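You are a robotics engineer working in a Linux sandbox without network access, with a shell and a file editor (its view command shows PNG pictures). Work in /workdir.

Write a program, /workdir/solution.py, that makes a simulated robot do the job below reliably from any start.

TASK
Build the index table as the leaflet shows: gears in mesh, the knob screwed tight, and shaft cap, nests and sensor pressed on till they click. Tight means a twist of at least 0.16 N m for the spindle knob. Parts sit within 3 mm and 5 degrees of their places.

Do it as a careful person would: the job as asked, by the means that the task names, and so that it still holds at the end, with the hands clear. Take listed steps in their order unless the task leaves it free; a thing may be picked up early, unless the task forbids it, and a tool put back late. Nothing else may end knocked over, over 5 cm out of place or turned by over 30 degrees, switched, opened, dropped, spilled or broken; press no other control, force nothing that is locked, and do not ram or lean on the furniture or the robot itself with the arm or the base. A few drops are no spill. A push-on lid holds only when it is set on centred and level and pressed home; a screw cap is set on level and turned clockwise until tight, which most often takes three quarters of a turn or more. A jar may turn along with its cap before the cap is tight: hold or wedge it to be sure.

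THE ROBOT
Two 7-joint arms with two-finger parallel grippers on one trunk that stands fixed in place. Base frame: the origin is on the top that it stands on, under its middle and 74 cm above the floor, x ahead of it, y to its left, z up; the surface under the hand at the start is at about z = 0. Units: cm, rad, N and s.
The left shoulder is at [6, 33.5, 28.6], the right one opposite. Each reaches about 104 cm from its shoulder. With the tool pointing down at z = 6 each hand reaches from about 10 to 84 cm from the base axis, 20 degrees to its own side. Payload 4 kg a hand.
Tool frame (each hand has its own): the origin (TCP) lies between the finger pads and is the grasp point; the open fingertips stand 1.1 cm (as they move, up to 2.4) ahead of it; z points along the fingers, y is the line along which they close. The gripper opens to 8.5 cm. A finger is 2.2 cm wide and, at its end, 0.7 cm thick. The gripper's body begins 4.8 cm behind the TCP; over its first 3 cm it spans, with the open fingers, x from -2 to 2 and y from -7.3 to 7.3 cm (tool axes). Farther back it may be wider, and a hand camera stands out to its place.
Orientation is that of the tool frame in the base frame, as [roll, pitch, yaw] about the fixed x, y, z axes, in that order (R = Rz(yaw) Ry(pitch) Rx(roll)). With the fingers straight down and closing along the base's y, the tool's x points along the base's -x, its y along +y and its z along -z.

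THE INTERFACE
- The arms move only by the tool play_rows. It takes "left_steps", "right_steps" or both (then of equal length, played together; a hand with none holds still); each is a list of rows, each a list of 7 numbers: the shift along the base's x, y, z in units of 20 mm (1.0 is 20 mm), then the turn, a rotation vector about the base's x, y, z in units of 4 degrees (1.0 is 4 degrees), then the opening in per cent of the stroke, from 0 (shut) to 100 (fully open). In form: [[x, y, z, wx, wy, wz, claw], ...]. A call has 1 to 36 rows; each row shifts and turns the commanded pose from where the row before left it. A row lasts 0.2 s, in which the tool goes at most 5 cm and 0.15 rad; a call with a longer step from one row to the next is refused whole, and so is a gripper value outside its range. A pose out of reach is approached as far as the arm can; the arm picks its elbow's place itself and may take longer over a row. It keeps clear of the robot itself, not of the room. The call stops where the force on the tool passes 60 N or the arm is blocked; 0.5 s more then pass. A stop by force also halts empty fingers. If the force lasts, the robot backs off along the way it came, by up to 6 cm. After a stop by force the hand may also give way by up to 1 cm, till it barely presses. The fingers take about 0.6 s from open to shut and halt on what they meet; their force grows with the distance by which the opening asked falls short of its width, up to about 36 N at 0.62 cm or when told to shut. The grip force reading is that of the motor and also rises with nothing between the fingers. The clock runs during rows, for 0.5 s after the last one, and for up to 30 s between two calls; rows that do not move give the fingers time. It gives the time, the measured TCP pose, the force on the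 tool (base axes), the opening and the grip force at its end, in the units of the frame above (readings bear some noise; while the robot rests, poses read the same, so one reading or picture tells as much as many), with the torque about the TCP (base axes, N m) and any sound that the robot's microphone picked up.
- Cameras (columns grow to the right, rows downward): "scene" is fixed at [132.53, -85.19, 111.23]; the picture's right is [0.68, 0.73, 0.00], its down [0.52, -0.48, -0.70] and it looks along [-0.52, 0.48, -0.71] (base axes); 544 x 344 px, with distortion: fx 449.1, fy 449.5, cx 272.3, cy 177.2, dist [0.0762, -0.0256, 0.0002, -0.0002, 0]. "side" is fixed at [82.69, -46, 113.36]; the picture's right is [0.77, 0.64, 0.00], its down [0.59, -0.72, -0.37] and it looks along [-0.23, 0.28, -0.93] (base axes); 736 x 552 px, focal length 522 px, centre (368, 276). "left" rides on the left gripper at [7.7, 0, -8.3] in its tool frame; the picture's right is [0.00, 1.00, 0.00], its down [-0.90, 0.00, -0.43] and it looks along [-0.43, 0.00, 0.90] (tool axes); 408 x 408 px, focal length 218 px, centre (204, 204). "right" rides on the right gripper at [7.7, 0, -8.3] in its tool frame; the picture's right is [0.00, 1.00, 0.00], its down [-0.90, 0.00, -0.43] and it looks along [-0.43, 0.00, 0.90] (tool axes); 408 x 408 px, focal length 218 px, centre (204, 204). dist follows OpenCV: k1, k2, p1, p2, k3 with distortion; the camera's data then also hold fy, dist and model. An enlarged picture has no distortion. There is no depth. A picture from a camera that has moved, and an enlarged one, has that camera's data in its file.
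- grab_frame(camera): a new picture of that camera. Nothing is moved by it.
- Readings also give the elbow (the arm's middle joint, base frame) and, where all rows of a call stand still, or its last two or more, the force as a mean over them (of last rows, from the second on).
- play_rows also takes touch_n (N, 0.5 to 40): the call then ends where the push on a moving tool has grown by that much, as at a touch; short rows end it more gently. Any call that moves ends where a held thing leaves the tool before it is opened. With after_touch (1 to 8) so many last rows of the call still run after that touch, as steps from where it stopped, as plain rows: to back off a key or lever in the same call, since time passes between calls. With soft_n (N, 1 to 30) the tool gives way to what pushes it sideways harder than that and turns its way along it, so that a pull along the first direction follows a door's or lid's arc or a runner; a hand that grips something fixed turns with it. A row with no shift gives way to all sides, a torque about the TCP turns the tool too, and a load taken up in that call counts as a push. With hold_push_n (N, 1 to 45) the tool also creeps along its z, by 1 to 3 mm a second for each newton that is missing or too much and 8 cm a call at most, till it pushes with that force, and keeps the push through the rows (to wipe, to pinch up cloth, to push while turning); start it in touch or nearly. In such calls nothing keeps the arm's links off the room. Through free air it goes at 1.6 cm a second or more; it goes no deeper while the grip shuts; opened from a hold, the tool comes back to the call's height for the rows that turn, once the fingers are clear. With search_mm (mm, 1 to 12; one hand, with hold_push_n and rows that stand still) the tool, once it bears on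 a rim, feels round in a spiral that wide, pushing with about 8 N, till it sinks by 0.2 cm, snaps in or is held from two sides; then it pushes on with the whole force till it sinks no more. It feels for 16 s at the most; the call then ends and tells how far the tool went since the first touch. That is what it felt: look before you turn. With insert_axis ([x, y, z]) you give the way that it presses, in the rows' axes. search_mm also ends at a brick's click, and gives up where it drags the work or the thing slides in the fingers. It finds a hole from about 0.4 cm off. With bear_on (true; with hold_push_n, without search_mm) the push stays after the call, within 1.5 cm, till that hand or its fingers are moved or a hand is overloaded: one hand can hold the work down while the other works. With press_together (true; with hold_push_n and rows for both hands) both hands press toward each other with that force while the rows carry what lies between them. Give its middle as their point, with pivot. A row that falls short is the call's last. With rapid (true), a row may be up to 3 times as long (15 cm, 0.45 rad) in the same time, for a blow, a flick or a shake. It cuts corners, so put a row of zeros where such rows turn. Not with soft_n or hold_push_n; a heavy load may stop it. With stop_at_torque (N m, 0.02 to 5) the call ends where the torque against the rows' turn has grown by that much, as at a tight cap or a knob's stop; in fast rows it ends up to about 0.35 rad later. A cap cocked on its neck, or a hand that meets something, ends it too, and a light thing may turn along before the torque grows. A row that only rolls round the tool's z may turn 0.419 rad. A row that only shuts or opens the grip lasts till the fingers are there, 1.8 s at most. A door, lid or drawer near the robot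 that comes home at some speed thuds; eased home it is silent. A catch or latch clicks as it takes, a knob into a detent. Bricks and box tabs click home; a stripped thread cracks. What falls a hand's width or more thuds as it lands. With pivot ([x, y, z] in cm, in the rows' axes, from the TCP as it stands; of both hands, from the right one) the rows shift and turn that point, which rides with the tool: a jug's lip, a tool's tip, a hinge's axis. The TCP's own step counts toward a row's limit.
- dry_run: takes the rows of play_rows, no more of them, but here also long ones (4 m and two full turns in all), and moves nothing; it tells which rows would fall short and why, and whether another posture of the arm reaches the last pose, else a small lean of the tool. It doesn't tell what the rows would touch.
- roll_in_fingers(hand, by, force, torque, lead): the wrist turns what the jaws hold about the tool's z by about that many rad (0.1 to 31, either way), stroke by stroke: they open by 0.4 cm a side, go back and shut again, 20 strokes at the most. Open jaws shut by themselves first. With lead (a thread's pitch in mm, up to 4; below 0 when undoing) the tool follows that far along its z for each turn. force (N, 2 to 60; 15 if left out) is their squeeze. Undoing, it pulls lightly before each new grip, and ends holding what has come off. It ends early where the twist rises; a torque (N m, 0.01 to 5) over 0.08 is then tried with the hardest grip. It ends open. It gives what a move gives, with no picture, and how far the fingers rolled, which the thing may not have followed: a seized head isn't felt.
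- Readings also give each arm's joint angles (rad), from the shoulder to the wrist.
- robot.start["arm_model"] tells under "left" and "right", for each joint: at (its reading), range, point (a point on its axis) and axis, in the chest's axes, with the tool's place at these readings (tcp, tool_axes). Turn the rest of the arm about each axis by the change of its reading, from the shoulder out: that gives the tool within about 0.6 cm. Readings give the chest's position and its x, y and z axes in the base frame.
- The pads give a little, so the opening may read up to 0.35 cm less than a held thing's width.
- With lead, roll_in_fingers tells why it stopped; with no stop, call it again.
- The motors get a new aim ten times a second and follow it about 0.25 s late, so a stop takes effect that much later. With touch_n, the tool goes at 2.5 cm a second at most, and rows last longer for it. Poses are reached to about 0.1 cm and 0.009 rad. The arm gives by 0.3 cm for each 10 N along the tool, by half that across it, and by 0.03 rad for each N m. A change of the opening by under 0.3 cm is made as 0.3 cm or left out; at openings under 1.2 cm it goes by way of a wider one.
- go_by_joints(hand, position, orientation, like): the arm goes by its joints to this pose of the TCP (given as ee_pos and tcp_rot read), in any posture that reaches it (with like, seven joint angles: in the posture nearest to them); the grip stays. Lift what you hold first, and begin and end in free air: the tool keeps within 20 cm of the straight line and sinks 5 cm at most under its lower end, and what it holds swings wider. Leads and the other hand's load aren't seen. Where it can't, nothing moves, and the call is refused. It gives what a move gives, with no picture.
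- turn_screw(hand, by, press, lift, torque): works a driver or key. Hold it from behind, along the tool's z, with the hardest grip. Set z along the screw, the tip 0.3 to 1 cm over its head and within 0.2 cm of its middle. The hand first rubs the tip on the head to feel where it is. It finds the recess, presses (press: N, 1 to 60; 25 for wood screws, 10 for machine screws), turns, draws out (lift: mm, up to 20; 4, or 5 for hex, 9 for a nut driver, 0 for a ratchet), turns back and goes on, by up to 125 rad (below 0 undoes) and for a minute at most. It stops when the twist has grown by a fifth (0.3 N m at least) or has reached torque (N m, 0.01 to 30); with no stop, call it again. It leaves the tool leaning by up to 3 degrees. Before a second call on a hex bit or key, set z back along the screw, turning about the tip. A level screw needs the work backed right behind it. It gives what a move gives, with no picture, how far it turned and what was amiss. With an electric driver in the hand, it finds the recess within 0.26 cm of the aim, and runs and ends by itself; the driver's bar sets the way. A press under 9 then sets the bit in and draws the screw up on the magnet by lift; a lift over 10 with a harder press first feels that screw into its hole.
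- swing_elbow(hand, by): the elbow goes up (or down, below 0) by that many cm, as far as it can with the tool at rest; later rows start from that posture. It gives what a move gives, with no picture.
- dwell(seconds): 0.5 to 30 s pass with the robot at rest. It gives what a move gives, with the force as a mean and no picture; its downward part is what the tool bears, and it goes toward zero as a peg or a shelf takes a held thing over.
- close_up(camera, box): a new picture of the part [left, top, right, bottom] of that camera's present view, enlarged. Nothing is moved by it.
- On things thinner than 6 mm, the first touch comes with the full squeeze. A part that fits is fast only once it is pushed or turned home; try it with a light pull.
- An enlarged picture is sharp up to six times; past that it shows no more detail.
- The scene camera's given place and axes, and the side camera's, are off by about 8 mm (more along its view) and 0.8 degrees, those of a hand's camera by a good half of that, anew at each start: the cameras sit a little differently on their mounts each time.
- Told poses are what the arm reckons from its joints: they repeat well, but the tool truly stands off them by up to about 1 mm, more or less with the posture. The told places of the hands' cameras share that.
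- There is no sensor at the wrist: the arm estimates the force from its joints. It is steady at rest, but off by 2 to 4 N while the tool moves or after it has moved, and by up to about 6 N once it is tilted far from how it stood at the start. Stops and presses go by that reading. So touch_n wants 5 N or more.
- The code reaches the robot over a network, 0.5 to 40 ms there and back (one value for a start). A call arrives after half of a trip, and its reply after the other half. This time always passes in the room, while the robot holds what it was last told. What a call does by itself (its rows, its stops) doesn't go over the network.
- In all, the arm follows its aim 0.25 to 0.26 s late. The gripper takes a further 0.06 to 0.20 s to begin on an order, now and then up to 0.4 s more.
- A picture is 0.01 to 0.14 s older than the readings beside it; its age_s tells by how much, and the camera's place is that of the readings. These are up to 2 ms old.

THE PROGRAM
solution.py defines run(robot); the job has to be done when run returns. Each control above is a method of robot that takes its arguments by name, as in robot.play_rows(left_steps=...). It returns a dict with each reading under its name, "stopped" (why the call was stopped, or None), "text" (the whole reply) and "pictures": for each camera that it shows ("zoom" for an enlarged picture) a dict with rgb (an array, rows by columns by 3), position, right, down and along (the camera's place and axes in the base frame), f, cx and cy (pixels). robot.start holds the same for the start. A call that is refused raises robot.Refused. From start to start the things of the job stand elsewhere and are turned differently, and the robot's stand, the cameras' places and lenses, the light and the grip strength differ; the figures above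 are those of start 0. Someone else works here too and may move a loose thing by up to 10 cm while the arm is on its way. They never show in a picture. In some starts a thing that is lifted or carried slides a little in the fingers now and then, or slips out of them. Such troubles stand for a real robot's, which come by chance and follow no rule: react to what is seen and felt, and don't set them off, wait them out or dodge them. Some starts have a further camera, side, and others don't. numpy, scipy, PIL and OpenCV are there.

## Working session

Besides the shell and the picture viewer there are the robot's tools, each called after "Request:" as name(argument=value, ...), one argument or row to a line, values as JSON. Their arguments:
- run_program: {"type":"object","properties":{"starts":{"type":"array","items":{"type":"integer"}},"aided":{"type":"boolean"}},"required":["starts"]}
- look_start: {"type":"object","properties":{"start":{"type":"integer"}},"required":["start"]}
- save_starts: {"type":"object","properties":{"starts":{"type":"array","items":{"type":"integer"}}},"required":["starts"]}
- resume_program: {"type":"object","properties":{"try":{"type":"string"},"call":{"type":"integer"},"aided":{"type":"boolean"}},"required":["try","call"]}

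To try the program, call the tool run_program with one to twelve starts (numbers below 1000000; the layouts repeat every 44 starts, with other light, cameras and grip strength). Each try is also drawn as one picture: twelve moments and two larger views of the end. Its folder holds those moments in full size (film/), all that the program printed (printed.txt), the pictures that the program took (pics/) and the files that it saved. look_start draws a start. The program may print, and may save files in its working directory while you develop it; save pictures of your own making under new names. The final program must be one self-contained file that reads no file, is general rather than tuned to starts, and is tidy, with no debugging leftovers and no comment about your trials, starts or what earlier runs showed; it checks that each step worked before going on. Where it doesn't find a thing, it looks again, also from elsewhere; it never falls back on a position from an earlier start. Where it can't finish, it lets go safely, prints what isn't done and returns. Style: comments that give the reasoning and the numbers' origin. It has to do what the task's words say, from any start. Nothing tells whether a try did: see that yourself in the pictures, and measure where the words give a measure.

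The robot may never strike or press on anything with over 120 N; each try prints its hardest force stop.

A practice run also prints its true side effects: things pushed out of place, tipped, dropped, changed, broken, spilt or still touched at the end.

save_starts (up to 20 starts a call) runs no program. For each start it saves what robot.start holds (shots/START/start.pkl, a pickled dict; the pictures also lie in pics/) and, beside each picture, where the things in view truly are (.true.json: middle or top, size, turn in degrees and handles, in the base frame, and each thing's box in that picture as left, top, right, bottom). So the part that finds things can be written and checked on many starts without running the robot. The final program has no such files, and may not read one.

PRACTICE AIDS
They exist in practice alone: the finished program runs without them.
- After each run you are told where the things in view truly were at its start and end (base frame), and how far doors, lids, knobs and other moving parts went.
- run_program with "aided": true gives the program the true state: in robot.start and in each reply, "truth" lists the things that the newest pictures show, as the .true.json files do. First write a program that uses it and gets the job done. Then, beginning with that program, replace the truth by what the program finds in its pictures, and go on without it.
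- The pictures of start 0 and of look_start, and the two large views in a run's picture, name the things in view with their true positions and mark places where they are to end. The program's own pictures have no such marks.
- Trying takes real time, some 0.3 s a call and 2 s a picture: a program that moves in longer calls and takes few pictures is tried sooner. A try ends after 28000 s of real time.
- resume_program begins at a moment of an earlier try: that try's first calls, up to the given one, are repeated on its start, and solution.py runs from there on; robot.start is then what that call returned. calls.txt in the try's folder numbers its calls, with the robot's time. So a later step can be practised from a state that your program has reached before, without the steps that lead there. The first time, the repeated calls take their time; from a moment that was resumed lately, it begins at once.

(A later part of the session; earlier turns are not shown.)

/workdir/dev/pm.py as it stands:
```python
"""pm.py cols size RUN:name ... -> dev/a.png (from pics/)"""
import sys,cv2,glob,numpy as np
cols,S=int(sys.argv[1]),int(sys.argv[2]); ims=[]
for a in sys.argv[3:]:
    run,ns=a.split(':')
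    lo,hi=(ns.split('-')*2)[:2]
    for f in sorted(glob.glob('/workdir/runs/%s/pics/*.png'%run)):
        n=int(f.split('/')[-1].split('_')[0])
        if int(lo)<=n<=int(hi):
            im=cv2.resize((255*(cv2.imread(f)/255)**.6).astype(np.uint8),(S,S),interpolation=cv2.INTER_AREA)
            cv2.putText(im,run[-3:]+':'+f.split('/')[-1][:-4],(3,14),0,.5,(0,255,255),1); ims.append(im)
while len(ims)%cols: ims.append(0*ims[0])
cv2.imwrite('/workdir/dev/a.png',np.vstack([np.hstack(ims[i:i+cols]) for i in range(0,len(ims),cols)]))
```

View /workdir/dev/a.png

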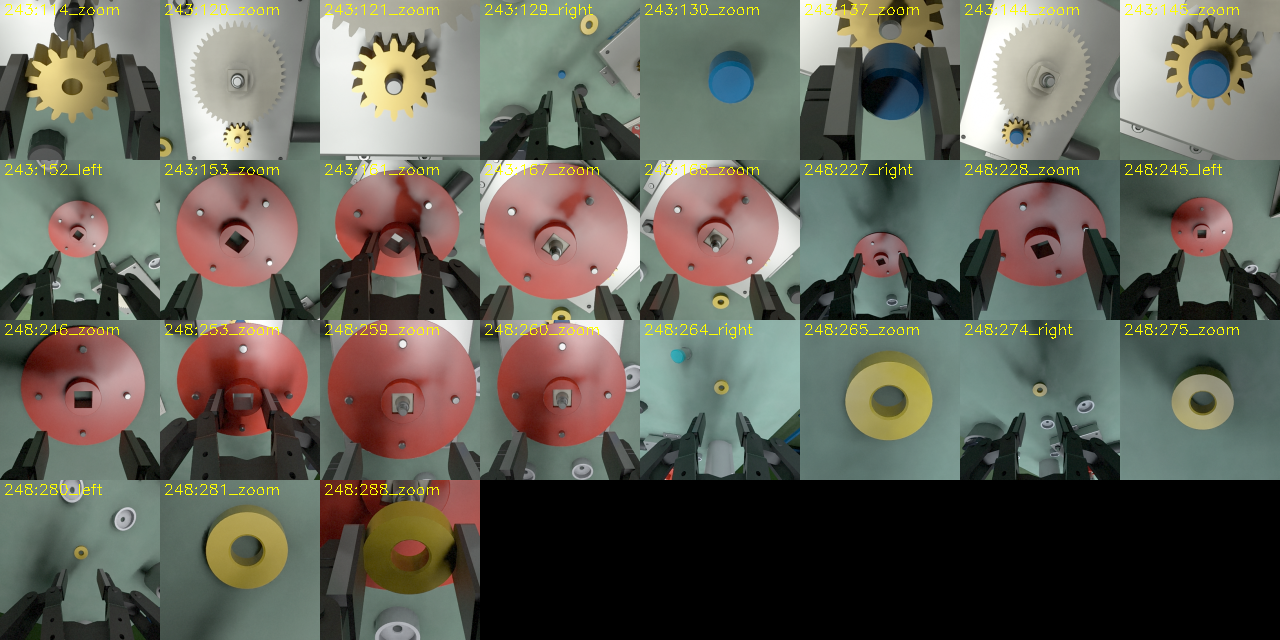

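Request:
run_program(
  starts=[239,241,243,245,247,251,253,255,258,262,265,268],
  aided=false,
)

```text
start 239: the program ran to its end; ended at 844 s after 344 calls; force stops 0; side effects: none; picture: runs/033_start239/film.png
truly, at the start (base frame, cm): bearing middle [41.5, -38.1, 0.5], turned 0.0 degrees; large gear middle [61.2, -36.8, 2.6], turned 170.0 degrees; small gear middle [60.6, -53.0, 0.7], turned 38.0 degrees; index disc middle [20.9, 3.7, 1.2], turned 148.0 degrees; collar middle [38.7, -44.4, 0.5], turned 167.0 degrees; shaft cap middle [22.7, -23.9, 0.7], turned -69.0 degrees; spindle knob middle [25.8, -52.1, 1.0], turned 30.0 degrees; position sensor middle [48.0, -45.4, 2.3], turned 152.0 degrees; workpiece nest middle [11.4, -8.5, 0.9], turned -33.0 degrees; workpiece nest middle [10.6, 13.9, 0.9], turned 112.0 degrees; workpiece nest middle [7.7, -19.2, 0.9], turned -34.0 degrees; workpiece nest middle [19.3, -33.9, 0.9], turned 56.0 degrees; leaflet middle [58.6, -5.5, 13.3], turned -47.0 degrees
truly, at the end (base frame, cm): bearing middle [33.3, -20.5, 3.5], turned 38.0 degrees; large gear middle [33.2, -20.5, 6.6], turned -134.0 degrees; small gear middle [38.4, -25.7, 4.5], turned -2.0 degrees; index disc middle [33.2, -20.4, 8.2], turned 135.0 degrees; collar middle [33.3, -20.5, 9.8], turned -145.0 degrees; shaft cap middle [38.4, -25.7, 6.0], turned 5.0 degrees; spindle knob middle [33.2, -20.5, 11.5], turned 98.0 degrees; position sensor middle [23.7, -19.4, 5.9], turned -36.0 degrees; workpiece nest middle [37.0, -16.7, 8.7], turned -47.0 degrees; workpiece nest middle [36.9, -24.2, 8.7], turned 45.0 degrees; workpiece nest middle [29.5, -24.1, 8.7], turned -148.0 degrees; workpiece nest middle [29.5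, -16.7, 8.7], turned -18.0 degrees; leaflet middle [58.6, -5.5, 13.3], turned -47.0 degrees
Note: the fingers didn't get the bearing.
Note: the large gear has to be taken another way.
The index table is built.

start 241: the program ran to its end; ended at 791 s after 320 calls; force stops 0; side effects: none; picture: runs/033_start241/film.png
truly, at the start (base frame, cm): bearing middle [35.2, -11.3, 0.5], turned 89.0 degrees; large gear middle [17.5, -16.6, 2.6], turned -3.0 degrees; small gear middle [22.7, 24.3, 0.7], turned -74.0 degrees; index disc middle [54.4, 38.1, 1.2], turned -139.0 degrees; collar middle [27.1, 6.7, 0.5], turned 108.0 degrees; shaft cap middle [20.7, 9.9, 0.7], turned -154.0 degrees; spindle knob middle [31.9, 2.9, 1.0], turned -112.0 degrees; position sensor middle [14.9, -0.1, 2.3], turned 142.0 degrees; workpiece nest middle [69.5, 45.7, 0.9], turned -83.0 degrees; workpiece nest middle [21.4, 33.2, 0.9], turned 102.0 degrees; workpiece nest middle [73.4, 52.9, 0.9], turned -133.0 degrees; workpiece nest middle [42.7, 61.7, 0.9], turned 37.0 degrees; leaflet middle [58.3, 2.6, 13.3], turned -134.0 degrees
truly, at the end (base frame, cm): bearing middle [36.0, 23.4, 3.5], turned 179.0 degrees; large gear middle [36.0, 23.4, 6.6], turned 45.0 degrees; small gear middle [30.9, 18.2, 4.5], turned -161.0 degrees; index disc middle [36.0, 23.3, 8.2], turned -135.0 degrees; collar middle [36.0, 23.3, 9.8], turned -174.0 degrees; shaft cap middle [30.9, 18.2, 6.0], turned -154.0 degrees; spindle knob middle [36.1, 23.3, 11.5], turned -49.0 degrees; position sensor middle [37.1, 32.9, 5.9], turned -113.0 degrees; workpiece nest middle [32.2, 19.6, 8.7], turned -92.0 degrees; workpiece nest middle [39.7, 27.1, 8.7], turned 68.0 degrees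; workpiece nest middle [39.7, 19.6, 8.7], turned -170.0 degrees; workpiece nest middle [32.2, 27.1, 8.7], turned -15.0 degrees
Note: the left hand was stopped on its way up.
Note: the fingers didn't get the nest.
The index table is built.

start 243: the program ran to its end; ended at 849 s after 343 calls; force stops 0; side effects: none; picture: runs/033_start243/film.png
truly, at the start (base frame, cm): bearing middle [36.2, -15.6, 0.5], turned 93.0 degrees; large gear middle [51.4, -7.6, 2.6], turned 106.0 degrees; small gear middle [27.2, -5.2, 0.7], turned 175.0 degrees; index disc middle [35.1, 49.0, 1.2], turned -93.0 degrees; collar middle [17.8, -19.1, 0.5], turned -101.0 degrees; shaft cap middle [14.5, 2.9, 0.7], turned 82.0 degrees; spindle knob middle [19.9, -2.6, 1.0], turned 114.0 degrees; position sensor middle [35.1, -29.9, 2.3], turned 31.0 degrees; workpiece nest middle [6.3, 48.7, 0.9], turned -103.0 degrees; workpiece nest middle [16.9, 32.1, 0.9], turned 93.0 degrees; workpiece nest middle [16.1, 51.8, 0.9], turned 37.0 degrees; workpiece nest middle [25.5, 61.2, 0.9], turned -11.0 degrees; leaflet middle [56.2, 25.5, 13.3], turned -92.0 degrees
truly, at the end (base frame, cm): bearing middle [29.0, 21.9, 3.5], turned 131.0 degrees; large gear middle [29.0, 21.9, 6.6], turned 90.0 degrees; small gear middle [29.0, 14.6, 4.5], turned 138.0 degrees; index disc middle [29.0, 21.9, 8.2], turned -180.0 degrees; collar middle [29.0, 21.9, 9.8], turned -55.0 degrees; shaft cap middle [29.0, 14.7, 6.0], turned 104.0 degrees; spindle knob middle [29.0, 22.0, 11.5], turned 163.0 degrees; position sensor middle [23.0, 29.5, 5.9], turned 143.0 degrees; workpiece nest middle [34.3, 21.9, 8.7], turned 113.0 degrees; workpiece nest middle [29.0, 27.2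, 8.7], turned 109.0 degrees; workpiece nest middle [29.0, 16.6, 8.7], turned -85.0 degrees; workpiece nest middle [23.7, 21.9, 8.7], turned -136.0 degrees
Note: the nest has to be taken another way.
The index table is built.

start 245: the program ran to its end; ended at 1045 s after 426 calls; force stops 0; side effects: none; picture: runs/033_start245/film.png
truly, at the start (base frame, cm): bearing middle [35.1, 5.5, 0.5], turned -82.0 degrees; large gear middle [20.6, -13.1, 2.6], turned 145.0 degrees; small gear middle [27.3, -31.2, 0.7], turned -172.0 degrees; index disc middle [21.9, 36.0, 1.2], turned -88.0 degrees; collar middle [7.9, -24.0, 0.5], turned -64.0 degrees; shaft cap middle [36.0, -4.5, 0.7], turned 169.0 degrees; spindle knob middle [14.6, -27.0, 1.0], turned 148.0 degrees; position sensor middle [13.0, -1.9, 2.3], turned -11.0 degrees; workpiece nest middle [33.9, 37.7, 0.9], turned -7.0 degrees; workpiece nest middle [3.7, 14.9, 0.9], turned -81.0 degrees; workpiece nest middle [33.9, 24.8, 0.9], turned -22.0 degrees; workpiece nest middle [-3.7, 33.8, 0.9], turned -138.0 degrees; leaflet middle [51.4, 5.6, 13.3], turned -93.0 degrees
truly, at the end (base frame, cm): bearing middle [19.0, 11.9, 3.5], turned -15.0 degrees; large gear middle [19.0, 12.0, 6.6], turned -92.0 degrees; small gear middle [19.0, 4.6, 4.5], turned 179.0 degrees; index disc middle [19.0, 12.0, 8.2], turned -90.0 degrees; collar middle [19.0, 12.0, 9.8], turned -83.0 degrees; shaft cap middle [19.0, 4.7, 6.0], turned 154.0 degrees; spindle knob middle [19.0, 12.0, 11.5], turned 99.0 degrees; position sensor middle [13.0, 19.5, 5.9], turned -52.0 degrees; workpiece nest middle [13.7, 12.0, 8.7], turned 92.0 degrees; workpiece nest middle [19.0, 17.3, 8.7], turned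 -151.0 degrees; workpiece nest middle [24.3, 12.1, 8.7], turned -52.0 degrees; workpiece nest middle [19.1, 6.7, 8.7], turned -32.0 degrees
Note: the fingers didn't get the large gear.
Note: the left arm finds no free way.
Note: the left arm was stopped on its way: stopped (left hand): the held thing left the tool; the commanded pose is now the measured one.
The index table is built.

start 247: the program ran to its end; ended at 841 s after 333 calls; force stops 0; side effects: none; picture: runs/033_start247/film.png
truly, at the start (base frame, cm): bearing middle [76.8, -11.3, 0.5], turned 8.0 degrees; large gear middle [94.6, -7.8, 2.6], turned -163.0 degrees; small gear middle [75.3, 6.0, 0.7], turned -58.0 degrees; index disc middle [34.6, 2.4, 1.2], turned 151.0 degrees; collar middle [53.3, 6.9, 0.5], turned 71.0 degrees; shaft cap middle [69.9, 6.5, 0.7], turned 92.0 degrees; spindle knob middle [62.6, -18.1, 1.0], turned -93.0 degrees; position sensor middle [74.3, -20.3, 2.3], turned 70.0 degrees; workpiece nest middle [48.2, -22.7, 0.9], turned 94.0 degrees; workpiece nest middle [35.9, -28.7, 0.9], turned 146.0 degrees; workpiece nest middle [39.2, -14.4, 0.9], turned -48.0 degrees; workpiece nest middle [25.3, -22.2, 0.9], turned 152.0 degrees; leaflet middle [51.2, 26.8, 13.3], turned 2.0 degrees
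truly, at the end (base frame, cm): bearing middle [53.0, -6.0, 3.5], turned 20.0 degrees; large gear middle [53.0, -6.0, 6.6], turned -177.0 degrees; small gear middle [60.3, -6.1, 4.5], turned -144.0 degrees; index disc middle [53.0, -6.0, 8.2], turned 91.0 degrees; collar middle [53.0, -6.0, 9.8], turned 67.0 degrees; shaft cap middle [60.3, -6.0, 6.0], turned 55.0 degrees; spindle knob middle [53.0, -6.0, 11.5], turned -153.0 degrees; position sensor middle [45.5, -12.0, 5.9], turned 104.0 degrees; workpiece nest middle [47.7, -6.1, 8.7], turned 95.0 degrees; workpiece nest middle [53.0, -11.3, 8.7], turned -170.0 degrees; workpiece nest middle [52.9, -0.7, 8.7], turned 58.0 degrees; workpiece nest middle [58.3, -6.0, 8.7], turned -179.0 degrees; leaflet middle [51.2, 26.8, 13.3], turned 2.0 degrees
The index table is built.

start 251: the program ran to its end; ended at 883 s after 371 calls; force stops 0; side effects: none; picture: runs/033_start251/film.png
truly, at the start (base frame, cm): bearing middle [14.8, 21.3, 0.5], turned -126.0 degrees; large gear middle [38.0, -14.3, 2.6], turned -62.0 degrees; small gear middle [7.4, 15.3, 0.7], turned 0.0 degrees; index disc middle [37.0, 42.6, 1.2], turned -95.0 degrees; collar middle [24.7, 1.2, 0.5], turned -32.0 degrees; shaft cap middle [22.8, -9.8, 0.7], turned 141.0 degrees; spindle knob middle [15.4, 5.9, 1.0], turned 21.0 degrees; position sensor middle [21.6, -18.2, 2.3], turned 96.0 degrees; workpiece nest middle [10.6, 58.5, 0.9], turned -98.0 degrees; workpiece nest middle [45.1, 58.4, 0.9], turned 99.0 degrees; workpiece nest middle [18.7, 36.7, 0.9], turned 44.0 degrees; workpiece nest middle [20.0, 59.9, 0.9], turned 98.0 degrees; leaflet middle [60.1, 25.3, 13.3], turned -96.0 degrees
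truly, at the end (base frame, cm): bearing middle [29.0, 22.0, 3.5], turned 45.0 degrees; large gear middle [29.1, 22.0, 6.6], turned -2.0 degrees; small gear middle [29.0, 14.7, 4.5], turned 69.0 degrees; index disc middle [29.0, 22.0, 8.2], turned 180.0 degrees; collar middle [29.0, 22.0, 9.8], turned 4.0 degrees; shaft cap middle [29.0, 14.7, 6.0], turned 155.0 degrees; spindle knob middle [29.0, 22.0, 11.5], turned 19.0 degrees; position sensor middle [23.0, 29.5, 5.9], turned -152.0 degrees; workpiece nest middle [29.1, 27.3, 8.7], turned 103.0 degrees; workpiece nest middle [29.0, 16.7, 8.7], turned 17.0 degrees; workpiece nest middle [23.7, 22.0, 8.7], turned -87.0 degrees; workpiece nest middle [34.3, 22.0, 8.7], turned 15.0 degrees
Note: the right arm was stopped on its way: stopped (right hand): the held thing left the tool; the commanded pose is now the measured one.
Note: the left arm was stopped on its way: stopped (left hand): the held thing left the tool; the commanded pose is now the measured one.
The index table is built.

start 253: the program ran to its end; ended at 1015 s after 427 calls; force stops 0; side effects: none; picture: runs/033_start253/film.png
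truly, at the start (base frame, cm): bearing middle [3.5, -70.1, 0.5], turned -55.0 degrees; large gear middle [9.1, -57.4, 2.6], turned 88.0 degrees; small gear middle [22.4, -66.5, 0.7], turned 53.0 degrees; index disc middle [27.0, -1.2, 1.2], turned 90.0 degrees; collar middle [28.9, -38.8, 0.5], turned -47.0 degrees; shaft cap middle [25.4, -47.6, 0.7], turned -147.0 degrees; spindle knob middle [33.9, -65.0, 1.0], turned -6.0 degrees; position sensor middle [40.2, -49.4, 2.3], turned -121.0 degrees; workpiece nest middle [7.4, -19.7, 0.9], turned 85.0 degrees; workpiece nest middle [6.1, 10.6, 0.9], turned -165.0 degrees; workpiece nest middle [34.3, 12.5, 0.9], turned -86.0 degrees; workpiece nest middle [1.6, -11.0, 0.9], turned 96.0 degrees; leaflet middle [50.0, -25.0, 13.3], turned -92.0 degrees
truly, at the end (base frame, cm): bearing middle [24.0, -23.0, 3.5], turned 29.0 degrees; large gear middle [24.0, -23.0, 6.6], turned 87.0 degrees; small gear middle [24.0, -30.4, 4.5], turned 79.0 degrees; index disc middle [24.0, -23.0, 8.2], turned 90.0 degrees; collar middle [24.0, -23.0, 9.8], turned 134.0 degrees; shaft cap middle [24.0, -30.3, 6.0], turned -138.0 degrees; spindle knob middle [24.0, -23.0, 11.5], turned 99.0 degrees; position sensor middle [18.0, -15.5, 5.9], turned 141.0 degrees; workpiece nest middle [24.0, -17.7, 8.7], turned -28.0 degrees; workpiece nest middle [29.3, -23.1, 8.7], turned 132.0 degrees; workpiece nest middle [24.0, -28.3, 8.7], turned -123.0 degrees; workpiece nest middle [18.7, -23.0, 8.7], turned 153.0 degrees
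The index table is built.

start 255: the program ran to its end; ended at 784 s after 320 calls; force stops 0; side effects: none; picture: runs/033_start255/film.png
truly, at the start (base frame, cm): bearing middle [13.8, 9.0, 0.5], turned -3.0 degrees; large gear middle [23.4, -24.7, 2.6], turned -114.0 degrees; small gear middle [43.0, 9.5, 0.7], turned -15.0 degrees; index disc middle [31.9, 45.9, 1.2], turned 6.0 degrees; collar middle [42.5, 28.1, 0.5], turned 160.0 degrees; shaft cap middle [23.5, -5.9, 0.7], turned -6.0 degrees; spindle knob middle [15.2, 20.1, 1.0], turned -165.0 degrees; position sensor middle [40.2, -24.9, 2.3], turned 163.0 degrees; workpiece nest middle [19.9, 48.2, 0.9], turned -83.0 degrees; workpiece nest middle [44.5, 67.6, 0.9], turned -9.0 degrees; workpiece nest middle [25.0, 67.6, 0.9], turned 114.0 degrees; workpiece nest middle [22.1, 59.5, 0.9], turned -124.0 degrees; leaflet middle [58.2, 31.3, 13.3], turned -87.0 degrees
truly, at the end (base frame, cm): bearing middle [29.0, 22.0, 3.5], turned 51.0 degrees; large gear middle [29.0, 22.0, 6.6], turned -92.0 degrees; small gear middle [29.0, 14.7, 4.5], turned -37.0 degrees; index disc middle [29.0, 22.0, 8.2], turned -90.0 degrees; collar middle [29.0, 22.0, 9.8], turned 148.0 degrees; shaft cap middle [29.0, 14.7, 6.0], turned 24.0 degrees; spindle knob middle [29.0, 22.0, 11.5], turned -130.0 degrees; position sensor middle [23.0, 29.5, 5.9], turned -93.0 degrees; workpiece nest middle [23.7, 22.0, 8.7], turned 165.0 degrees; workpiece nest middle [34.3, 21.9, 8.7], turned -77.0 degrees; workpiece nest middle [29.0, 16.7, 8.7], turned 1.0 degrees; workpiece nest middle [29.0, 27.3, 8.7], turned 122.0 degrees
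Note: the fingers didn't get the bearing.
Note: the left hand was stopped on its way up.
The index table is built.

start 258: the program ran to its end; ended at 979 s after 413 calls; force stops 0; side effects: index nest2 is still touched; picture: runs/033_start258/film.png
truly, at the start (base frame, cm): bearing middle [8.4, -66.7, 0.5], turned -137.0 degrees; large gear middle [32.4, -66.4, 2.6], turned -164.0 degrees; small gear middle [18.9, -70.1, 0.7], turned 18.0 degrees; index disc middle [40.4, 7.5, 1.2], turned 4.0 degrees; collar middle [37.5, -38.3, 0.5], turned -118.0 degrees; shaft cap middle [12.0, -38.9, 0.7], turned 41.0 degrees; spindle knob middle [22.8, -53.3, 1.0], turned 67.0 degrees; position sensor middle [38.2, -43.9, 2.3], turned 12.0 degrees; workpiece nest middle [39.5, -7.5, 0.9], turned -44.0 degrees; workpiece nest middle [4.4, -17.7, 0.9], turned -123.0 degrees; workpiece nest middle [28.4, 21.9, 0.9], turned -99.0 degrees; workpiece nest middle [40.0, -17.9, 0.9], turned 35.0 degrees; leaflet middle [56.8, -28.0, 13.3], turned -91.0 degrees
truly, at the end (base frame, cm): bearing middle [24.0, -23.0, 3.5], turned 4.0 degrees; large gear middle [24.0, -23.0, 6.6], turned -91.0 degrees; small gear middle [24.0, -30.4, 4.5], turned 115.0 degrees; index disc middle [23.9, -22.9, 8.2], turned -2.0 degrees; collar middle [24.0, -23.0, 9.8], turned 1.0 degrees; shaft cap middle [24.0, -30.3, 6.0], turned 78.0 degrees; spindle knob middle [24.0, -23.0, 11.5], turned 179.0 degrees; position sensor middle [38.2, -43.9, 2.3], turned 12.0 degrees; workpiece nest middle [18.6, -22.8, 8.7], turned -39.0 degrees; workpiece nest middle [23.8, -28.2, 8.7], turned -35.0 degrees; workpiece nest middle [4.6, -5.1, 2.1], turned -67.0 degrees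; workpiece nest middle [24.1, -17.6, 8.7], turned 26.0 degrees
Note: the large gear has to be taken another way.
Note: the large gear has to be taken another way.
Note: the large gear has to be taken another way.
Note: the large gear has to be taken another way.
Note: the left hand was stopped on its way up.
Note: the left arm was stopped on its way: stopped (left hand): the held thing left the tool; the commanded pose is now the measured one.
Note: no arm can take the nest.
Note: no arm can take the nest.
Note: no arm can take the nest.
Note: no arm can take the nest.
Note: no arm can take the nest.
Note: no arm can take the nest.
Note: no arm can take the nest.
Note: no arm can take the nest.
Note: no arm can take the nest.
Note: no arm can take the nest.
Note: no arm can take the nest.
Note: no arm can take the nest.
Note: no arm can take the nest.
Note: no arm can take the nest.
Not done: fitting the nest, fitting the position sensor.

start 262: the program ran to its end; ended at 817 s after 317 calls; force stops 0; side effects: none; picture: runs/033_start262/film.png
truly, at the start (base frame, cm): bearing middle [34.4, 4.2, 0.5], turned -8.0 degrees; large gear middle [19.0, -2.8, 2.6], turned -116.0 degrees; small gear middle [5.2, 17.5, 0.7], turned -41.0 degrees; index disc middle [53.4, 38.1, 1.2], turned 136.0 degrees; collar middle [17.6, 18.2, 0.5], turned -155.0 degrees; shaft cap middle [7.8, -7.7, 0.7], turned -125.0 degrees; spindle knob middle [14.8, 25.5, 1.0], turned -105.0 degrees; position sensor middle [24.1, 6.6, 2.3], turned 22.0 degrees; workpiece nest middle [48.8, 18.5, 0.9], turned 103.0 degrees; workpiece nest middle [66.6, 33.5, 0.9], turned -29.0 degrees; workpiece nest middle [35.7, 39.8, 0.9], turned -42.0 degrees; workpiece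 nest middle [59.7, 64.3, 0.9], turned 88.0 degrees; leaflet middle [52.2, -4.3, 13.3], turned -130.0 degrees
truly, at the end (base frame, cm): bearing middle [36.0, 23.3, 3.5], turned 87.0 degrees; large gear middle [36.0, 23.4, 6.6], turned -44.0 degrees; small gear middle [30.8, 18.2, 4.5], turned -161.0 degrees; index disc middle [36.0, 23.4, 8.2], turned 135.0 degrees; collar middle [36.0, 23.4, 9.8], turned -102.0 degrees; shaft cap middle [30.9, 18.2, 6.0], turned -52.0 degrees; spindle knob middle [36.1, 23.3, 11.5], turned -21.0 degrees; position sensor middle [37.1, 32.9, 5.9], turned -173.0 degrees; workpiece nest middle [32.3, 19.7, 8.7], turned 154.0 degrees; workpiece nest middle [32.3, 27.1, 8.7], turned -44.0 degrees; workpiece nest middle [39.8, 19.7, 8.7], turned -12.0 degrees; workpiece nest middle [39.8, 27.2, 8.7], turned 67.0 degrees
The index table is built.

start 265: the program ran to its end; ended at 898 s after 366 calls; force stops 0; side effects: none; picture: runs/033_start265/film.png
truly, at the start (base frame, cm): bearing middle [14.1, 20.9, 0.5], turned 117.0 degrees; large gear middle [45.4, -15.5, 2.6], turned -131.0 degrees; small gear middle [34.0, 4.1, 0.7], turned -132.0 degrees; index disc middle [39.0, 46.3, 1.2], turned -98.0 degrees; collar middle [46.3, -2.2, 0.5], turned 142.0 degrees; shaft cap middle [24.3, -20.3, 0.7], turned 30.0 degrees; spindle knob middle [9.5, 14.4, 1.0], turned -27.0 degrees; position sensor middle [27.3, -26.7, 2.3], turned 132.0 degrees; workpiece nest middle [17.8, 36.5, 0.9], turned 179.0 degrees; workpiece nest middle [10.6, 55.4, 0.9], turned -9.0 degrees; workpiece nest middle [43.6, 67.8, 0.9], turned 59.0 degrees; workpiece nest middle [19.3, 61.2, 0.9], turned 72.0 degrees; leaflet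 middle [61.6, 21.1, 13.3], turned -90.0 degrees
truly, at the end (base frame, cm): bearing middle [29.0, 22.0, 3.5], turned 171.0 degrees; large gear middle [29.0, 21.9, 6.6], turned -91.0 degrees; small gear middle [29.0, 14.7, 4.5], turned -136.0 degrees; index disc middle [29.0, 21.9, 8.2], turned -180.0 degrees; collar middle [29.0, 22.0, 9.8], turned 157.0 degrees; shaft cap middle [29.0, 14.7, 6.0], turned 61.0 degrees; spindle knob middle [29.0, 22.0, 11.5], turned 1.0 degrees; position sensor middle [23.0, 29.5, 5.9], turned -116.0 degrees; workpiece nest middle [34.3, 21.9, 8.7], turned 67.0 degrees; workpiece nest middle [29.0, 16.6, 8.7], turned -144.0 degrees; workpiece nest middle [28.9, 27.2, 8.7], turned -37.0 degrees; workpiece nest middle [23.7, 21.9, 8.7], turned -31.0 degrees
The index table is built.

start 268: the program ran to its end; ended at 825 s after 343 calls; force stops 0; side effects: none; picture: runs/033_start268/film.png
truly, at the start (base frame, cm): bearing middle [74.2, -12.0, 0.5], turned -171.0 degrees; large gear middle [78.9, 0.2, 2.6], turned 48.0 degrees; small gear middle [47.3, -21.1, 0.7], turned 117.0 degrees; index disc middle [33.2, 2.3, 1.2], turned 130.0 degrees; collar middle [89.9, -13.7, 0.5], turned -152.0 degrees; shaft cap middle [68.7, -13.0, 0.7], turned -57.0 degrees; spindle knob middle [58.0, -19.6, 1.0], turned 128.0 degrees; position sensor middle [71.9, -19.4, 2.3], turned 110.0 degrees; workpiece nest middle [36.8, -26.7, 0.9], turned -113.0 degrees; workpiece nest middle [15.5, -1.6, 0.9], turned 27.0 degrees; workpiece nest middle [26.8, -14.6, 0.9], turned -56.0 degrees; workpiece nest middle [19.6, -19.3, 0.9], turned -179.0 degrees; leaflet middle [66.9, 21.5, 13.3], turned 3.0 degrees
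truly, at the end (base frame, cm): bearing middle [53.0, -6.0, 3.5], turned -166.0 degrees; large gear middle [53.0, -6.0, 6.6], turned 92.0 degrees; small gear middle [60.4, -6.0, 4.5], turned 42.0 degrees; index disc middle [53.0, -6.1, 8.2], turned 90.0 degrees; collar middle [53.0, -6.0, 9.8], turned 176.0 degrees; shaft cap middle [60.3, -6.0, 6.0], turned -36.0 degrees; spindle knob middle [53.0, -6.0, 11.5], turned 83.0 degrees; position sensor middle [45.5, -12.0, 5.9], turned 133.0 degrees; workpiece nest middle [47.7, -6.0, 8.7], turned -97.0 degrees; workpiece nest middle [53.0, -0.8, 8.7], turned 48.0 degrees; workpiece nest middle [52.9, -11.4, 8.7], turned -42.0 degrees; workpiece nest middle [58.3, -6.1, 8.7], turned -141.0 degrees; leaflet middle [66.9, 21.5, 13.3], turned 3.0 degrees
Note: the large gear has to be taken another way.
The index table is built.
```

```bash
cd /workdir; ls runs/033_start258/pics | grep -v json | tail -22 | tr '\n' ' '; tail -12 runs/033_start258/calls.txt; python dev/pm.py 6 215 032_start10248:212-224 033_start258:425-500
```

```text
387_zoom.png 389_zoom.png 397_zoom.png 398_zoom.png 403_left.png 404_zoom.png 412_zoom.png 414_zoom.png 422_zoom.png 423_zoom.png 426_left.png 427_zoom.png 428_zoom.png 440_left.png 441_zoom.png 450_zoom.png 451_zoom.png 454_zoom.png 456_zoom.png 458_zoom.png 459_left.png 460_zoom.png 402 924.9 s close_up
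403 925.6 s close_up
404 932.9 s go_by_joints
405 934.0 s go_by_joints
406 934.0 s close_up
407 941.0 s go_by_joints
408 941.0 s close_up
409 942.4 s go_by_joints
410 942.4 s close_up
411 942.5 s grab_frame
412 942.8 s close_up
413 979.4 s go_by_joints
```

View /workdir/dev/a.png

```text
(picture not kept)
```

```bash
cd /workdir; cat src/30_body.py; sed -n 1,260p src/40_arm.py
```

```text
# ---------------------------------------------------------------- the robot's shape and reach

CAMERA = Pose(np.array([7.7, 0.0, -8.3]), np.array([[0, 1, 0], [-0.9026, 0, -0.4304], [-0.4304, 0, 0.9026]]).T)
FULL_GAP = 8.5

# The trunk as balls (x, y, z, radius): its foot, the clamp on it and the pole that leans back.
TRUNK = np.array([(0, 0, 2.2, 5.5), (0, 0, 6, 5.0), *((x, 0, 11, 3.8) for x in (0, -4, -8)),
                  *((x, y, 10.8, 2.0) for x in (3.7, 6.2) for y in (-1.3, 1.3)),
                  *((-0.29 * (z - 12), 0, z, 3.2) for z in range(14, 90, 4))], float)

# The arm as (link, height with the arm stretched upright, radius); the joints' housings are the thick spots.
ARM_BALLS = np.array([(0, 3, 4.3), (0, 8, 5.2), (0, 13, 5.0), (0, 18, 5.2), (0, 23, 6.2), (0, 28.6, 7.4),
                      (1, 35, 6.8), (1, 42, 5.8), (2, 49.6, 5.2), (2, 57, 5.8), (2, 64, 6.8), (2, 70.7, 7.6),
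                      (3, 77, 6.6), (3, 84, 5.2), (4, 91.5, 4.6), (4, 97, 5.4), (4, 102.1, 6.4),
                      (5, 107, 5.4), (5, 112, 4.2), (6, 116.5, 4.2), (6, 121, 4.2), (6, 124.5, 3.9)])
COLUMN, FOREARM, WRIST = 7, 14, 17      # where these begin among the balls; the column all but stands still


def tip_ahead(gap):
    """How far the fingertips stand ahead of the TCP: they swing on links 5.7 long, from 1.1 ahead
    when open to 2.4 when shut."""
    return 1.1 + 0.93 * (np.sqrt(5.7 ** 2 - (gap / 2 - 0.5) ** 2) - 4.3)


def hand_balls(gap):
    """The hand in the tool's frame: the wrist's module, the camera and the fingers' links, which
    are the first twelve, then the pads."""
    tip, half = tip_ahead(gap), gap / 2
    balls = [(5.6, y, -15.3, 2.3) for y in (-3, 0, 3)] + [(8.6, 0, -9.8, 2.4)]
    for side in (1, -1):
        balls += [(0, side * 3.6, -7.5, 2.5), (0, side * (3.2 + 0.5 * half), tip - 7.4, 2.1),
                  (0, side * (2.0 + 0.8 * half), tip - 5.4, 2.0), (0, side * (half + 1.3), tip - 3.6, 1.6)]
    for side, x in grid((1, -1), (-0.7, 0, 0.7)):
        balls += [(x, side * (half + 0.9), tip - back, 0.8) for back in (2.4, 1.5)]
        balls += [(x, side * (half + 0.4), tip - 0.45, 0.45)]
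    return np.array(balls)


class Chain:
    """An arm's kinematics, from the told model turned back to all joints at 0."""

    def __init__(self, start, side):
        model = start["arm_model"][side]
        chest = Pose(np.array(start["chest position"], float), np.array(start["chest axes"], float).T)
        self.axis = np.array(model["axis"]) @ chest.axes.T
        self.axis /= norm(self.axis)[:, None]
        self.point, self.limits = chest(model["point"]), np.array(model["range"])
        turns, shifts = (part[0] for part in self.links(-np.array([model["at"]])))
        self.axis = np.einsum("kij,kj->ki", turns, self.axis)
        self.point = np.einsum("kij,kj->ki", turns, self.point) + shifts
        self.tool = Pose(shifts[6], turns[6]) * chest * Pose(np.array(model["tcp"]), np.array(model["tool_axes"]).T)
        self.shoulder = np.r_[self.point[0, :2], self.point[1, 2]]

    def links(self, joints):
        turn, shift, turns, shifts = np.eye(3)[None], np.zeros((1, 3)), [], []
        for axis, point, angle in zip(self.axis, self.point, joints.T):
            own = spin(axis, angle)
            shift = shift + np.einsum("nij,nj->ni", turn, point - own @ point)
            turn = turn @ own
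            turns.append(turn)
            shifts.append(shift)
        return np.stack(turns, 1), np.stack(shifts, 1)

    def forward(self, joints):
        turns, shifts = self.links(np.atleast_2d(joints))
        return turns[:, 6] @ self.tool.at + shifts[:, 6], turns[:, 6] @ self.tool.axes

    def inverse(self, places, axes):
        """Joints for tool poses, and which poses are in reach. The third joint is kept at 0, so
        the elbow stands straight above the line from shoulder to wrist: clear of things on the
        bench and of the walls. A closed form, then Newton steps for the links' small offsets."""
        places, axes = np.broadcast_arrays(np.reshape(places, (-1, 3, 1)), np.reshape(axes, (-1, 3, 3)))
        places = places[..., 0]
        upper, fore = np.diff(self.point[[1, 3, 5], 2])
        wrist = places - (self.tool.at[2] - self.point[5, 2]) * axes[:, :, 2] - self.shoulder
        q = np.zeros((len(wrist), 7))
        bend = ((wrist ** 2).sum(1) - upper ** 2 - fore ** 2) / (2 * upper * fore)
        q[:, 0] = np.arctan2(wrist[:, 1], wrist[:, 0])
        q[:, 3] = np.arccos(np.clip(bend, -1, 0.99))
        q[:, 1] = (np.arctan2(norm(wrist[:, :2]), wrist[:, 2])
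                   - np.arctan2(fore * np.sin(q[:, 3]), upper + fore * np.cos(q[:, 3])))
        rest = (spin(UP, q[:, 0]) @ spin((0, 1, 0), q[:, 1] + q[:, 3])).transpose(0, 2, 1) @ axes @ self.tool.axes.T
        way = np.where(rest[:, 0, 2] >= 0, 1, -1)
        q[:, 4] = np.arctan2(way * rest[:, 1, 2], way * rest[:, 0, 2])
        q[:, 5] = way * np.arccos(np.clip(rest[:, 2, 2], -1, 1))
        q[:, 6] = np.arctan2(way * rest[:, 2, 1], -way * rest[:, 2, 0])
        q *= np.sign(self.axis[:, 1] + self.axis[:, 2])
        for _ in range(4):
            turns, shifts = self.links(q)
            tip = turns[:, 6] @ self.tool.at + shifts[:, 6]
            left = axes @ (turns[:, 6] @ self.tool.axes).transpose(0, 2, 1)
            error = np.c_[places - tip, 15 * (left - left.transpose(0, 2, 1))[:, (2, 0, 1), (1, 2, 0)]]
            about = np.einsum("nkij,kj->nki", turns, self.axis)
            through = np.einsum("nkij,kj->nki", turns, self.point) + shifts
            effect = np.concatenate([np.cross(about, tip[:, None] - through), 30 * about], 2)
            effect[:, 2] = 0
            step = effect @ np.linalg.solve(effect.transpose(0, 2, 1) @ effect + 0.5 * np.eye(6), error[..., None])
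            q += np.clip(step[..., 0], -0.3, 0.3)
        # A nearly straight elbow or wrist makes small tool moves into large joint moves.
        straight = (np.abs(q[:, 5]) < 0.2) & ((np.abs(q[:, 4]) > 0.5) | (np.abs(q[:, 1]) < 0.4))
        usable = (self.slack(q) > 0.08) & (q[:, 3] > 0.3) & ~straight
        return q, (norm(error) < 0.1) & usable

    def slack(self, joints):
        return np.minimum(joints - self.limits[:, 0], self.limits[:, 1] - joints).min(-1)

    def balls(self, joints, in_tool):
        """Balls round the arm, and those given in the tool's frame, for each set of joints."""
        turns, shifts = self.links(np.atleast_2d(joints))
        link = np.r_[ARM_BALLS[:, 0].astype(int), np.full(len(in_tool), 6)]
        upright = np.vstack([self.point[0] * (1, 1, 0) + ARM_BALLS[:, 1:2] * UP, self.tool(in_tool[:, :3])])
        centres = np.einsum("nkij,kj->nki", turns[:, link], upright) + shifts[:, link]
        radii = np.broadcast_to(np.r_[ARM_BALLS[:, 2], in_tool[:, 3]], centres.shape[:2])
        return np.dstack([centres, radii])


# ---------------------------------------------------------------- the bench and the arms

TALLEST = 5.2       # no loose part, seen or not, is taller
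HOVER = 9.0         # the hand travels at least so far above where it takes a part
HAND_ROOM, LINK_ROOM = 2.5, 0.8     # kept free on the way; the balls round the links are generous already
SWIVEL = 2.3        # with the last joint turned further, the arm swings its elbow out to spare it
PAST_TRUNK = 1.9    # with the first joint turned further inward, the arm has to get round the trunk's pole
GUARD = 0.9         # the robot's own guard keeps all but the pads this much farther off the arms' columns


class Bench:
    """What stands where."""

    def __init__(self, plate, leaflet):
        self.plate, self.leaflet, self.loose = plate, leaflet, []
        self.filled = []        # the seats that have their part
        self.turn = 0.0         # of the table, from the plate's axes
        self.wanted = None      # the kind that is next; only that is looked for lying any way up
        self.squeeze = 0.0      # by how much the hand may cut into the balls round it, which are up to 0.6 too wide

    @property
    def parts(self):
        return self.loose + [Part(seat.kind, self.plate * seat.pose(self.turn)) for seat in self.filled]

    def tops(self, near):
        """The flat tops that a part can have fallen on near a point, each as its middle and the
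        radius that it lies within. The arm may go on for 20 before it notices the loss.
        A nest's own rim would pass for the knob."""
        under = [part for part in self.parts if not part.tilt and (self.wanted, part.kind) != (KNOB, NEST)]
        tops = [(part.pose(part.kind.body[0][1] * UP), part.kind.radius) for part in under]
        tops.append((self.plate((*PLATE_CORNERS.mean(0), PLATE_TOP)), 13.0))
        return [(middle, radius) for middle, radius in tops if norm((middle - near)[:2]) < radius + 20]

    def missing(self, kinds):
        known = [part.kind for part in self.parts]
        return any(known.count(kind) < kind.count for kind in kinds)

    def loose_of(self, kind):
        """One that has fallen on to the machine is in the way, so it alone is given."""
        parts = [part for part in self.loose if part.kind is kind]
        return [part for part in parts if part.spot[2] > PLATE_TOP - 0.5] or parts

    def forget(self, part):
        self.loose = [other for other in self.loose if other is not part]

    def solids(self):
        return [placed_solid(s, self.plate) for s in PLATE_SOLIDS + WALLS] + [placed_solid(LEAFLET_SOLID, self.leaflet)]

    def distance(self, points, gripped=None):
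        """From the points to the nearest thing on the bench, or to a wall. What of a gripped part
        and of the post in it fits between the fingers doesn't count."""
        posts = [(*self.plate((x, y, 0))[:2], radius, top) for x, y, radius, top in PLATE_POSTS]
        posts = np.array(posts + [post for part in self.parts for post in part.posts()])
        if gripped:
            wide = posts[:, 2] > gripped.kind.width / 2 + 0.15
            posts = posts[(wide & (not gripped.tilt)) | (norm(posts[:, :2] - gripped.middle[:2]) > 0.5)]
        aside = norm(points[..., None, :2] - posts[:, :2]) - posts[:, 2]
        above = points[..., 2:] - posts[:, 3]
        nearest = np.hypot(np.maximum(aside, 0), np.maximum(above, 0)).min(-1)
        for solid in self.solids():
            nearest = np.minimum(nearest, (points @ solid[:, :3].T - solid[:, 3]).max(-1))
        return nearest

    def inset(self, points):
        """How far the points lie inside the bench's outline."""
        local = self.plate.inverse()(points)[..., :2]
        return np.minimum(local - BENCH_LOW, BENCH_HIGH - local).min(-1)


def between(balls, others):
    """The least distance of each ball from the other balls."""
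    centres = balls[..., :3]
    squared = (centres ** 2).sum(-1)[..., None] - 2 * centres @ others[:, :3].T + (others[:, :3] ** 2).sum(-1)
    return (np.sqrt(np.maximum(squared, 0)) - balls[..., 3:] - others[:, 3]).min(-1)


@dataclass
class Stand:
    """A tool pose to work at, and the step from it back into free air."""
    pose: Pose
    rise: np.ndarray

    def backed(self, share=1.0):
        return self.pose.moved(share * self.rise)


class Link:
    """The robot's controls, and the newest readings that they gave."""

    def __init__(self, robot):
        self.robot, self.now, self.snaps = robot, robot.start, 0

    def call(self, control, **arguments):
        try:
            self.now = {**self.now, **getattr(self.robot, control)(**arguments)}
        except self.robot.Refused as refusal:
            raise Refusal(f"{control} was refused: {refusal}") from None
        self.snaps += bool(re.search("heard:.*(snap|click)", self.now["text"]))
        if "out of reach" in self.now["text"]:
            self.now["stopped"] = self.now["stopped"] or "out of reach"
        return self.now


class Arm:
    def __init__(self, link, side):
        self.link, self.side, self.chain = link, side, Chain(link.now, side)
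        self.bench = self.other = None
        self.aim, self.opening = self.pose, FULL_GAP        # as last ordered
        self.held = None                # a part, with its pose in the tool's frame
        self.mount = np.zeros(6)        # the correction of the camera's told place
        self.plate = None               # the plate as this arm measured it
        self.bench_tint = self.rest = None
        self.stand = None               # where it is at work, if not in free air
        self.failures = []              # tool poses at which it was stopped or got nowhere

    def reading(self, name):
        return np.array(self.link.now[f"{self.side}_{name}"], float)

    @property
    def pose(self):
        return Pose(self.reading("ee_pos"), Rotation.from_euler("xyz", self.reading("tcp_rot")).as_matrix())

    @property
    def joints(self):
        return self.reading("joint angles")

    @property
    def gap(self):
        return float(self.reading("finger_gap"))

    def holds(self):
        """The pads give by up to 0.35, so a held part reads that much narrower at most."""
        return -0.6 < self.gap - self.held.kind.width < 0.4

    def in_tool(self):
        return np.vstack([hand_balls(self.gap)] + ([self.held.balls()] if self.held else []))

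    def balls(self):
        return self.chain.balls(self.joints, self.in_tool())[0]

    def balls_at_rest(self):
        if self.rest is None:
            return self.balls()[:COLUMN]
        return self.chain.balls(self.chain.inverse(self.rest.at, self.rest.axes)[0], hand_balls(FULL_GAP)[:12])[0]

    # -------- what is in reach

    def clearance(self, joints, in_tool, floor, gripped=None, other=None):
        """For each set of joints the least room round the hand, and that round the arm's links.
        Unless its balls are given, the other arm is taken to be at rest."""
        other = self.other.balls_at_rest() if other is None else other
        others, rooms = np.vstack([TRUNK, other[COLUMN:]]), []
        for batch in np.array_split(joints, len(joints) // 100 + 1):
            balls = self.chain.balls(batch, in_tool)
            room = np.minimum(self.bench.distance(balls[..., :3], gripped), balls[..., 2] - floor) - balls[..., 3]
            columns = between(balls, other[:COLUMN])
            own = between(balls[:, FOREARM:], balls[0, :COLUMN - 1])
            columns[:, FOREARM:] = np.minimum(columns[:, FOREARM:], own)
            room = np.minimum(room, np.minimum(between(balls, others), columns - GUARD * (balls[..., 3] > 1)) - 0.5)
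            rooms.append(np.c_[room[:, WRIST:].min(1), room[:, COLUMN:WRIST].min(1)])
        return np.vstack(rooms)

    def rate(self, places, axes, rises, gaps, gripped=None):
        """How good it is to work at each of these tool poses, coming straight from its rise, with
        the fingers at any of the gaps: the room, less a cost for strained joints and for an earlier
        failure there; -inf if it can't, or has failed there twice."""
        places, axes, rises = np.broadcast_arrays(*(np.reshape(each, (-1, 3, width))
                                                    for each, width in ((places, 1), (axes, 3), (rises, 1))))
        failed = np.zeros(len(places))
        for pose in self.failures:
            failed += (norm(places[..., 0] - pose.at) < 2) & ((axes * pose.axes).sum((1, 2)) > 1 + 2 * np.cos(0.4))
        worth, live = np.full(len(places), -np.inf), np.flatnonzero(failed < 2)
        hand = np.vstack([hand_balls(gap) for gap in gaps])
        room, strain = np.full(len(places), 2.5), np.zeros(len(places))
        for share in (0, 1, 0.15, 0.4, 0.7) if rises.any() else (0,):
            if not len(live):
                return worth
            joints, fine = self.chain.inverse((places + share * rises)[live, :, 0], axes[live])
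            fine &= np.abs(joints[:, 6]) < SWIVEL
            live, joints = live[fine], joints[fine]
            if len(live):
                # The fingertips may go down to the bench; all else keeps off it.
                free = self.clearance(joints, hand, -2.0, gripped)
                low = (self.chain.balls(joints, hand_balls(gaps[-1])[:12]) @ (0, 0, 1, -1))[:, COLUMN:].min(1)
                room[live] = np.minimum(room[live], free.min(1))
                # Strained are a straight elbow, a joint near its end, and an arm swung round behind the trunk.
                tight = [0.7 - joints[:, 3], 0.4 - self.chain.slack(joints), np.abs(joints[:, 0]) - PAST_TRUNK]
                strain[live] = np.maximum(strain[live], 3 * np.maximum(tight, 0).sum(0) + 0.1 * joints[:, 6] ** 2)
                live = live[(free + self.bench.squeeze > (0.1, LINK_ROOM)).all(1) & (low > 0.3)]
        worth[live] = (room - strain - 2 * failed)[live]
        return worth

    # -------- moving

    def play(self, poses, **options):
        """One row to each pose; gives why the move was stopped, if it was. Rows count from the
        ordered pose, so that is kept track of; where the tool gave way or stopped, it is read."""
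        rows, last = [], self.aim
        for pose in poses:
            turn = Rotation.from_matrix(pose.axes @ last.axes.T).as_rotvec()
            rows.append([*map(float, (pose.at - last.at) / 2), *map(float, np.degrees(turn) / 4),
                         float(100 * self.opening / FULL_GAP)])
            last = pose
        stopped = self.link.call("play_rows", **{f"{self.side}_steps": rows}, **options)["stopped"]
        self.aim = self.pose if stopped or "hold_push_n" in options else last
        return stopped

    def line(self, goal, step=3.0, **options):
        shift, turn = goal.at - self.aim.at, Rotation.from_matrix(goal.axes @ self.aim.axes.T).as_rotvec()
        count = min(int(max(norm(shift) / step, norm(turn) / 0.13)) + 1, 36)
        return self.play([self.aim.moved(shift * k / count, turn * k / count) for k in range(1, count + 1)], **options)

    def set_gap(self, gap):
        self.opening = min(gap, FULL_GAP)
        self.play([self.aim])

    def sweep(self, a, b):
        """Postures along the straight way between two, so close that no ball can skip a thing."""
        return np.linspace(a, b, int(np.abs(b - a) @ (25, 25, 15, 20, 10, 10, 4)) + 2)

    def route(self, goal):
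        """Postures that lead to the goal with room all round: straight, or else through a web of
        random postures whose legs are tested only when the shortest way wants them."""
        ends, random = np.array([self.joints, goal]), np.random.default_rng(0)
        room = partial(self.clearance, in_tool=self.in_tool(), floor=TALLEST, other=self.other.balls())
        at_ends = room(ends) - 0.3

        def clear(joints):
            """An end may be cramped; the room asked for grows with the way from it."""
            away = np.abs(joints[:, None] - ends)[..., :6].max(-1, keepdims=True)
            return (room(joints) > np.minimum((at_ends + growth * away).min(1), (HAND_ROOM, LINK_ROOM))).all(1)

        for count, growth in ((0, 6), (150, 6), (400, 3), (900, 0)):
            nodes = np.vstack([ends, self.waypoints(ends, count, random)])
            nodes = nodes[clear(nodes)]
            free = lru_cache(None)(lambda a, b: clear(self.sweep(nodes[a], nodes[b])).all())
            if free(0, 1):
                return [goal]
            # Long legs cost extra, as they are seldom free; starting and stopping costs as much as 0.3 rad.
            moves = np.abs(nodes[:, None] - nodes)[..., :6].max(-1)
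            cost = 0.3 + moves + 0.5 * moves ** 2
            for _ in range(count):
                before, way = dijkstra(cost, indices=1, return_predecessors=True)[1], [0]
                while before[way[-1]] >= 0:
                    way.append(before[way[-1]])
                if way[-1] != 1:
                    break
                blocked = next((leg for leg in zip(way, way[1:]) if not free(*leg)), None)
                if not blocked:
                    short = [0]
                    while short[-1] != 1:
                        short.append(next(k for k in way[::-1] if free(short[-1], k)))
                    return nodes[short[1:]]
                cost[blocked] = cost[blocked[::-1]] = np.inf
        raise Cramped(f"the {self.side} arm finds no free way")

    def waypoints(self, ends, count, random):
        """Random postures near or between the ends, and folded ones with the fingers down, which
        pass over the leaflet and stay off the walls."""
        nodes = ends[0] + np.clip(random.uniform(-0.5, 1.5, (count, 1)), 0, 1) * (ends[1] - ends[0])
```

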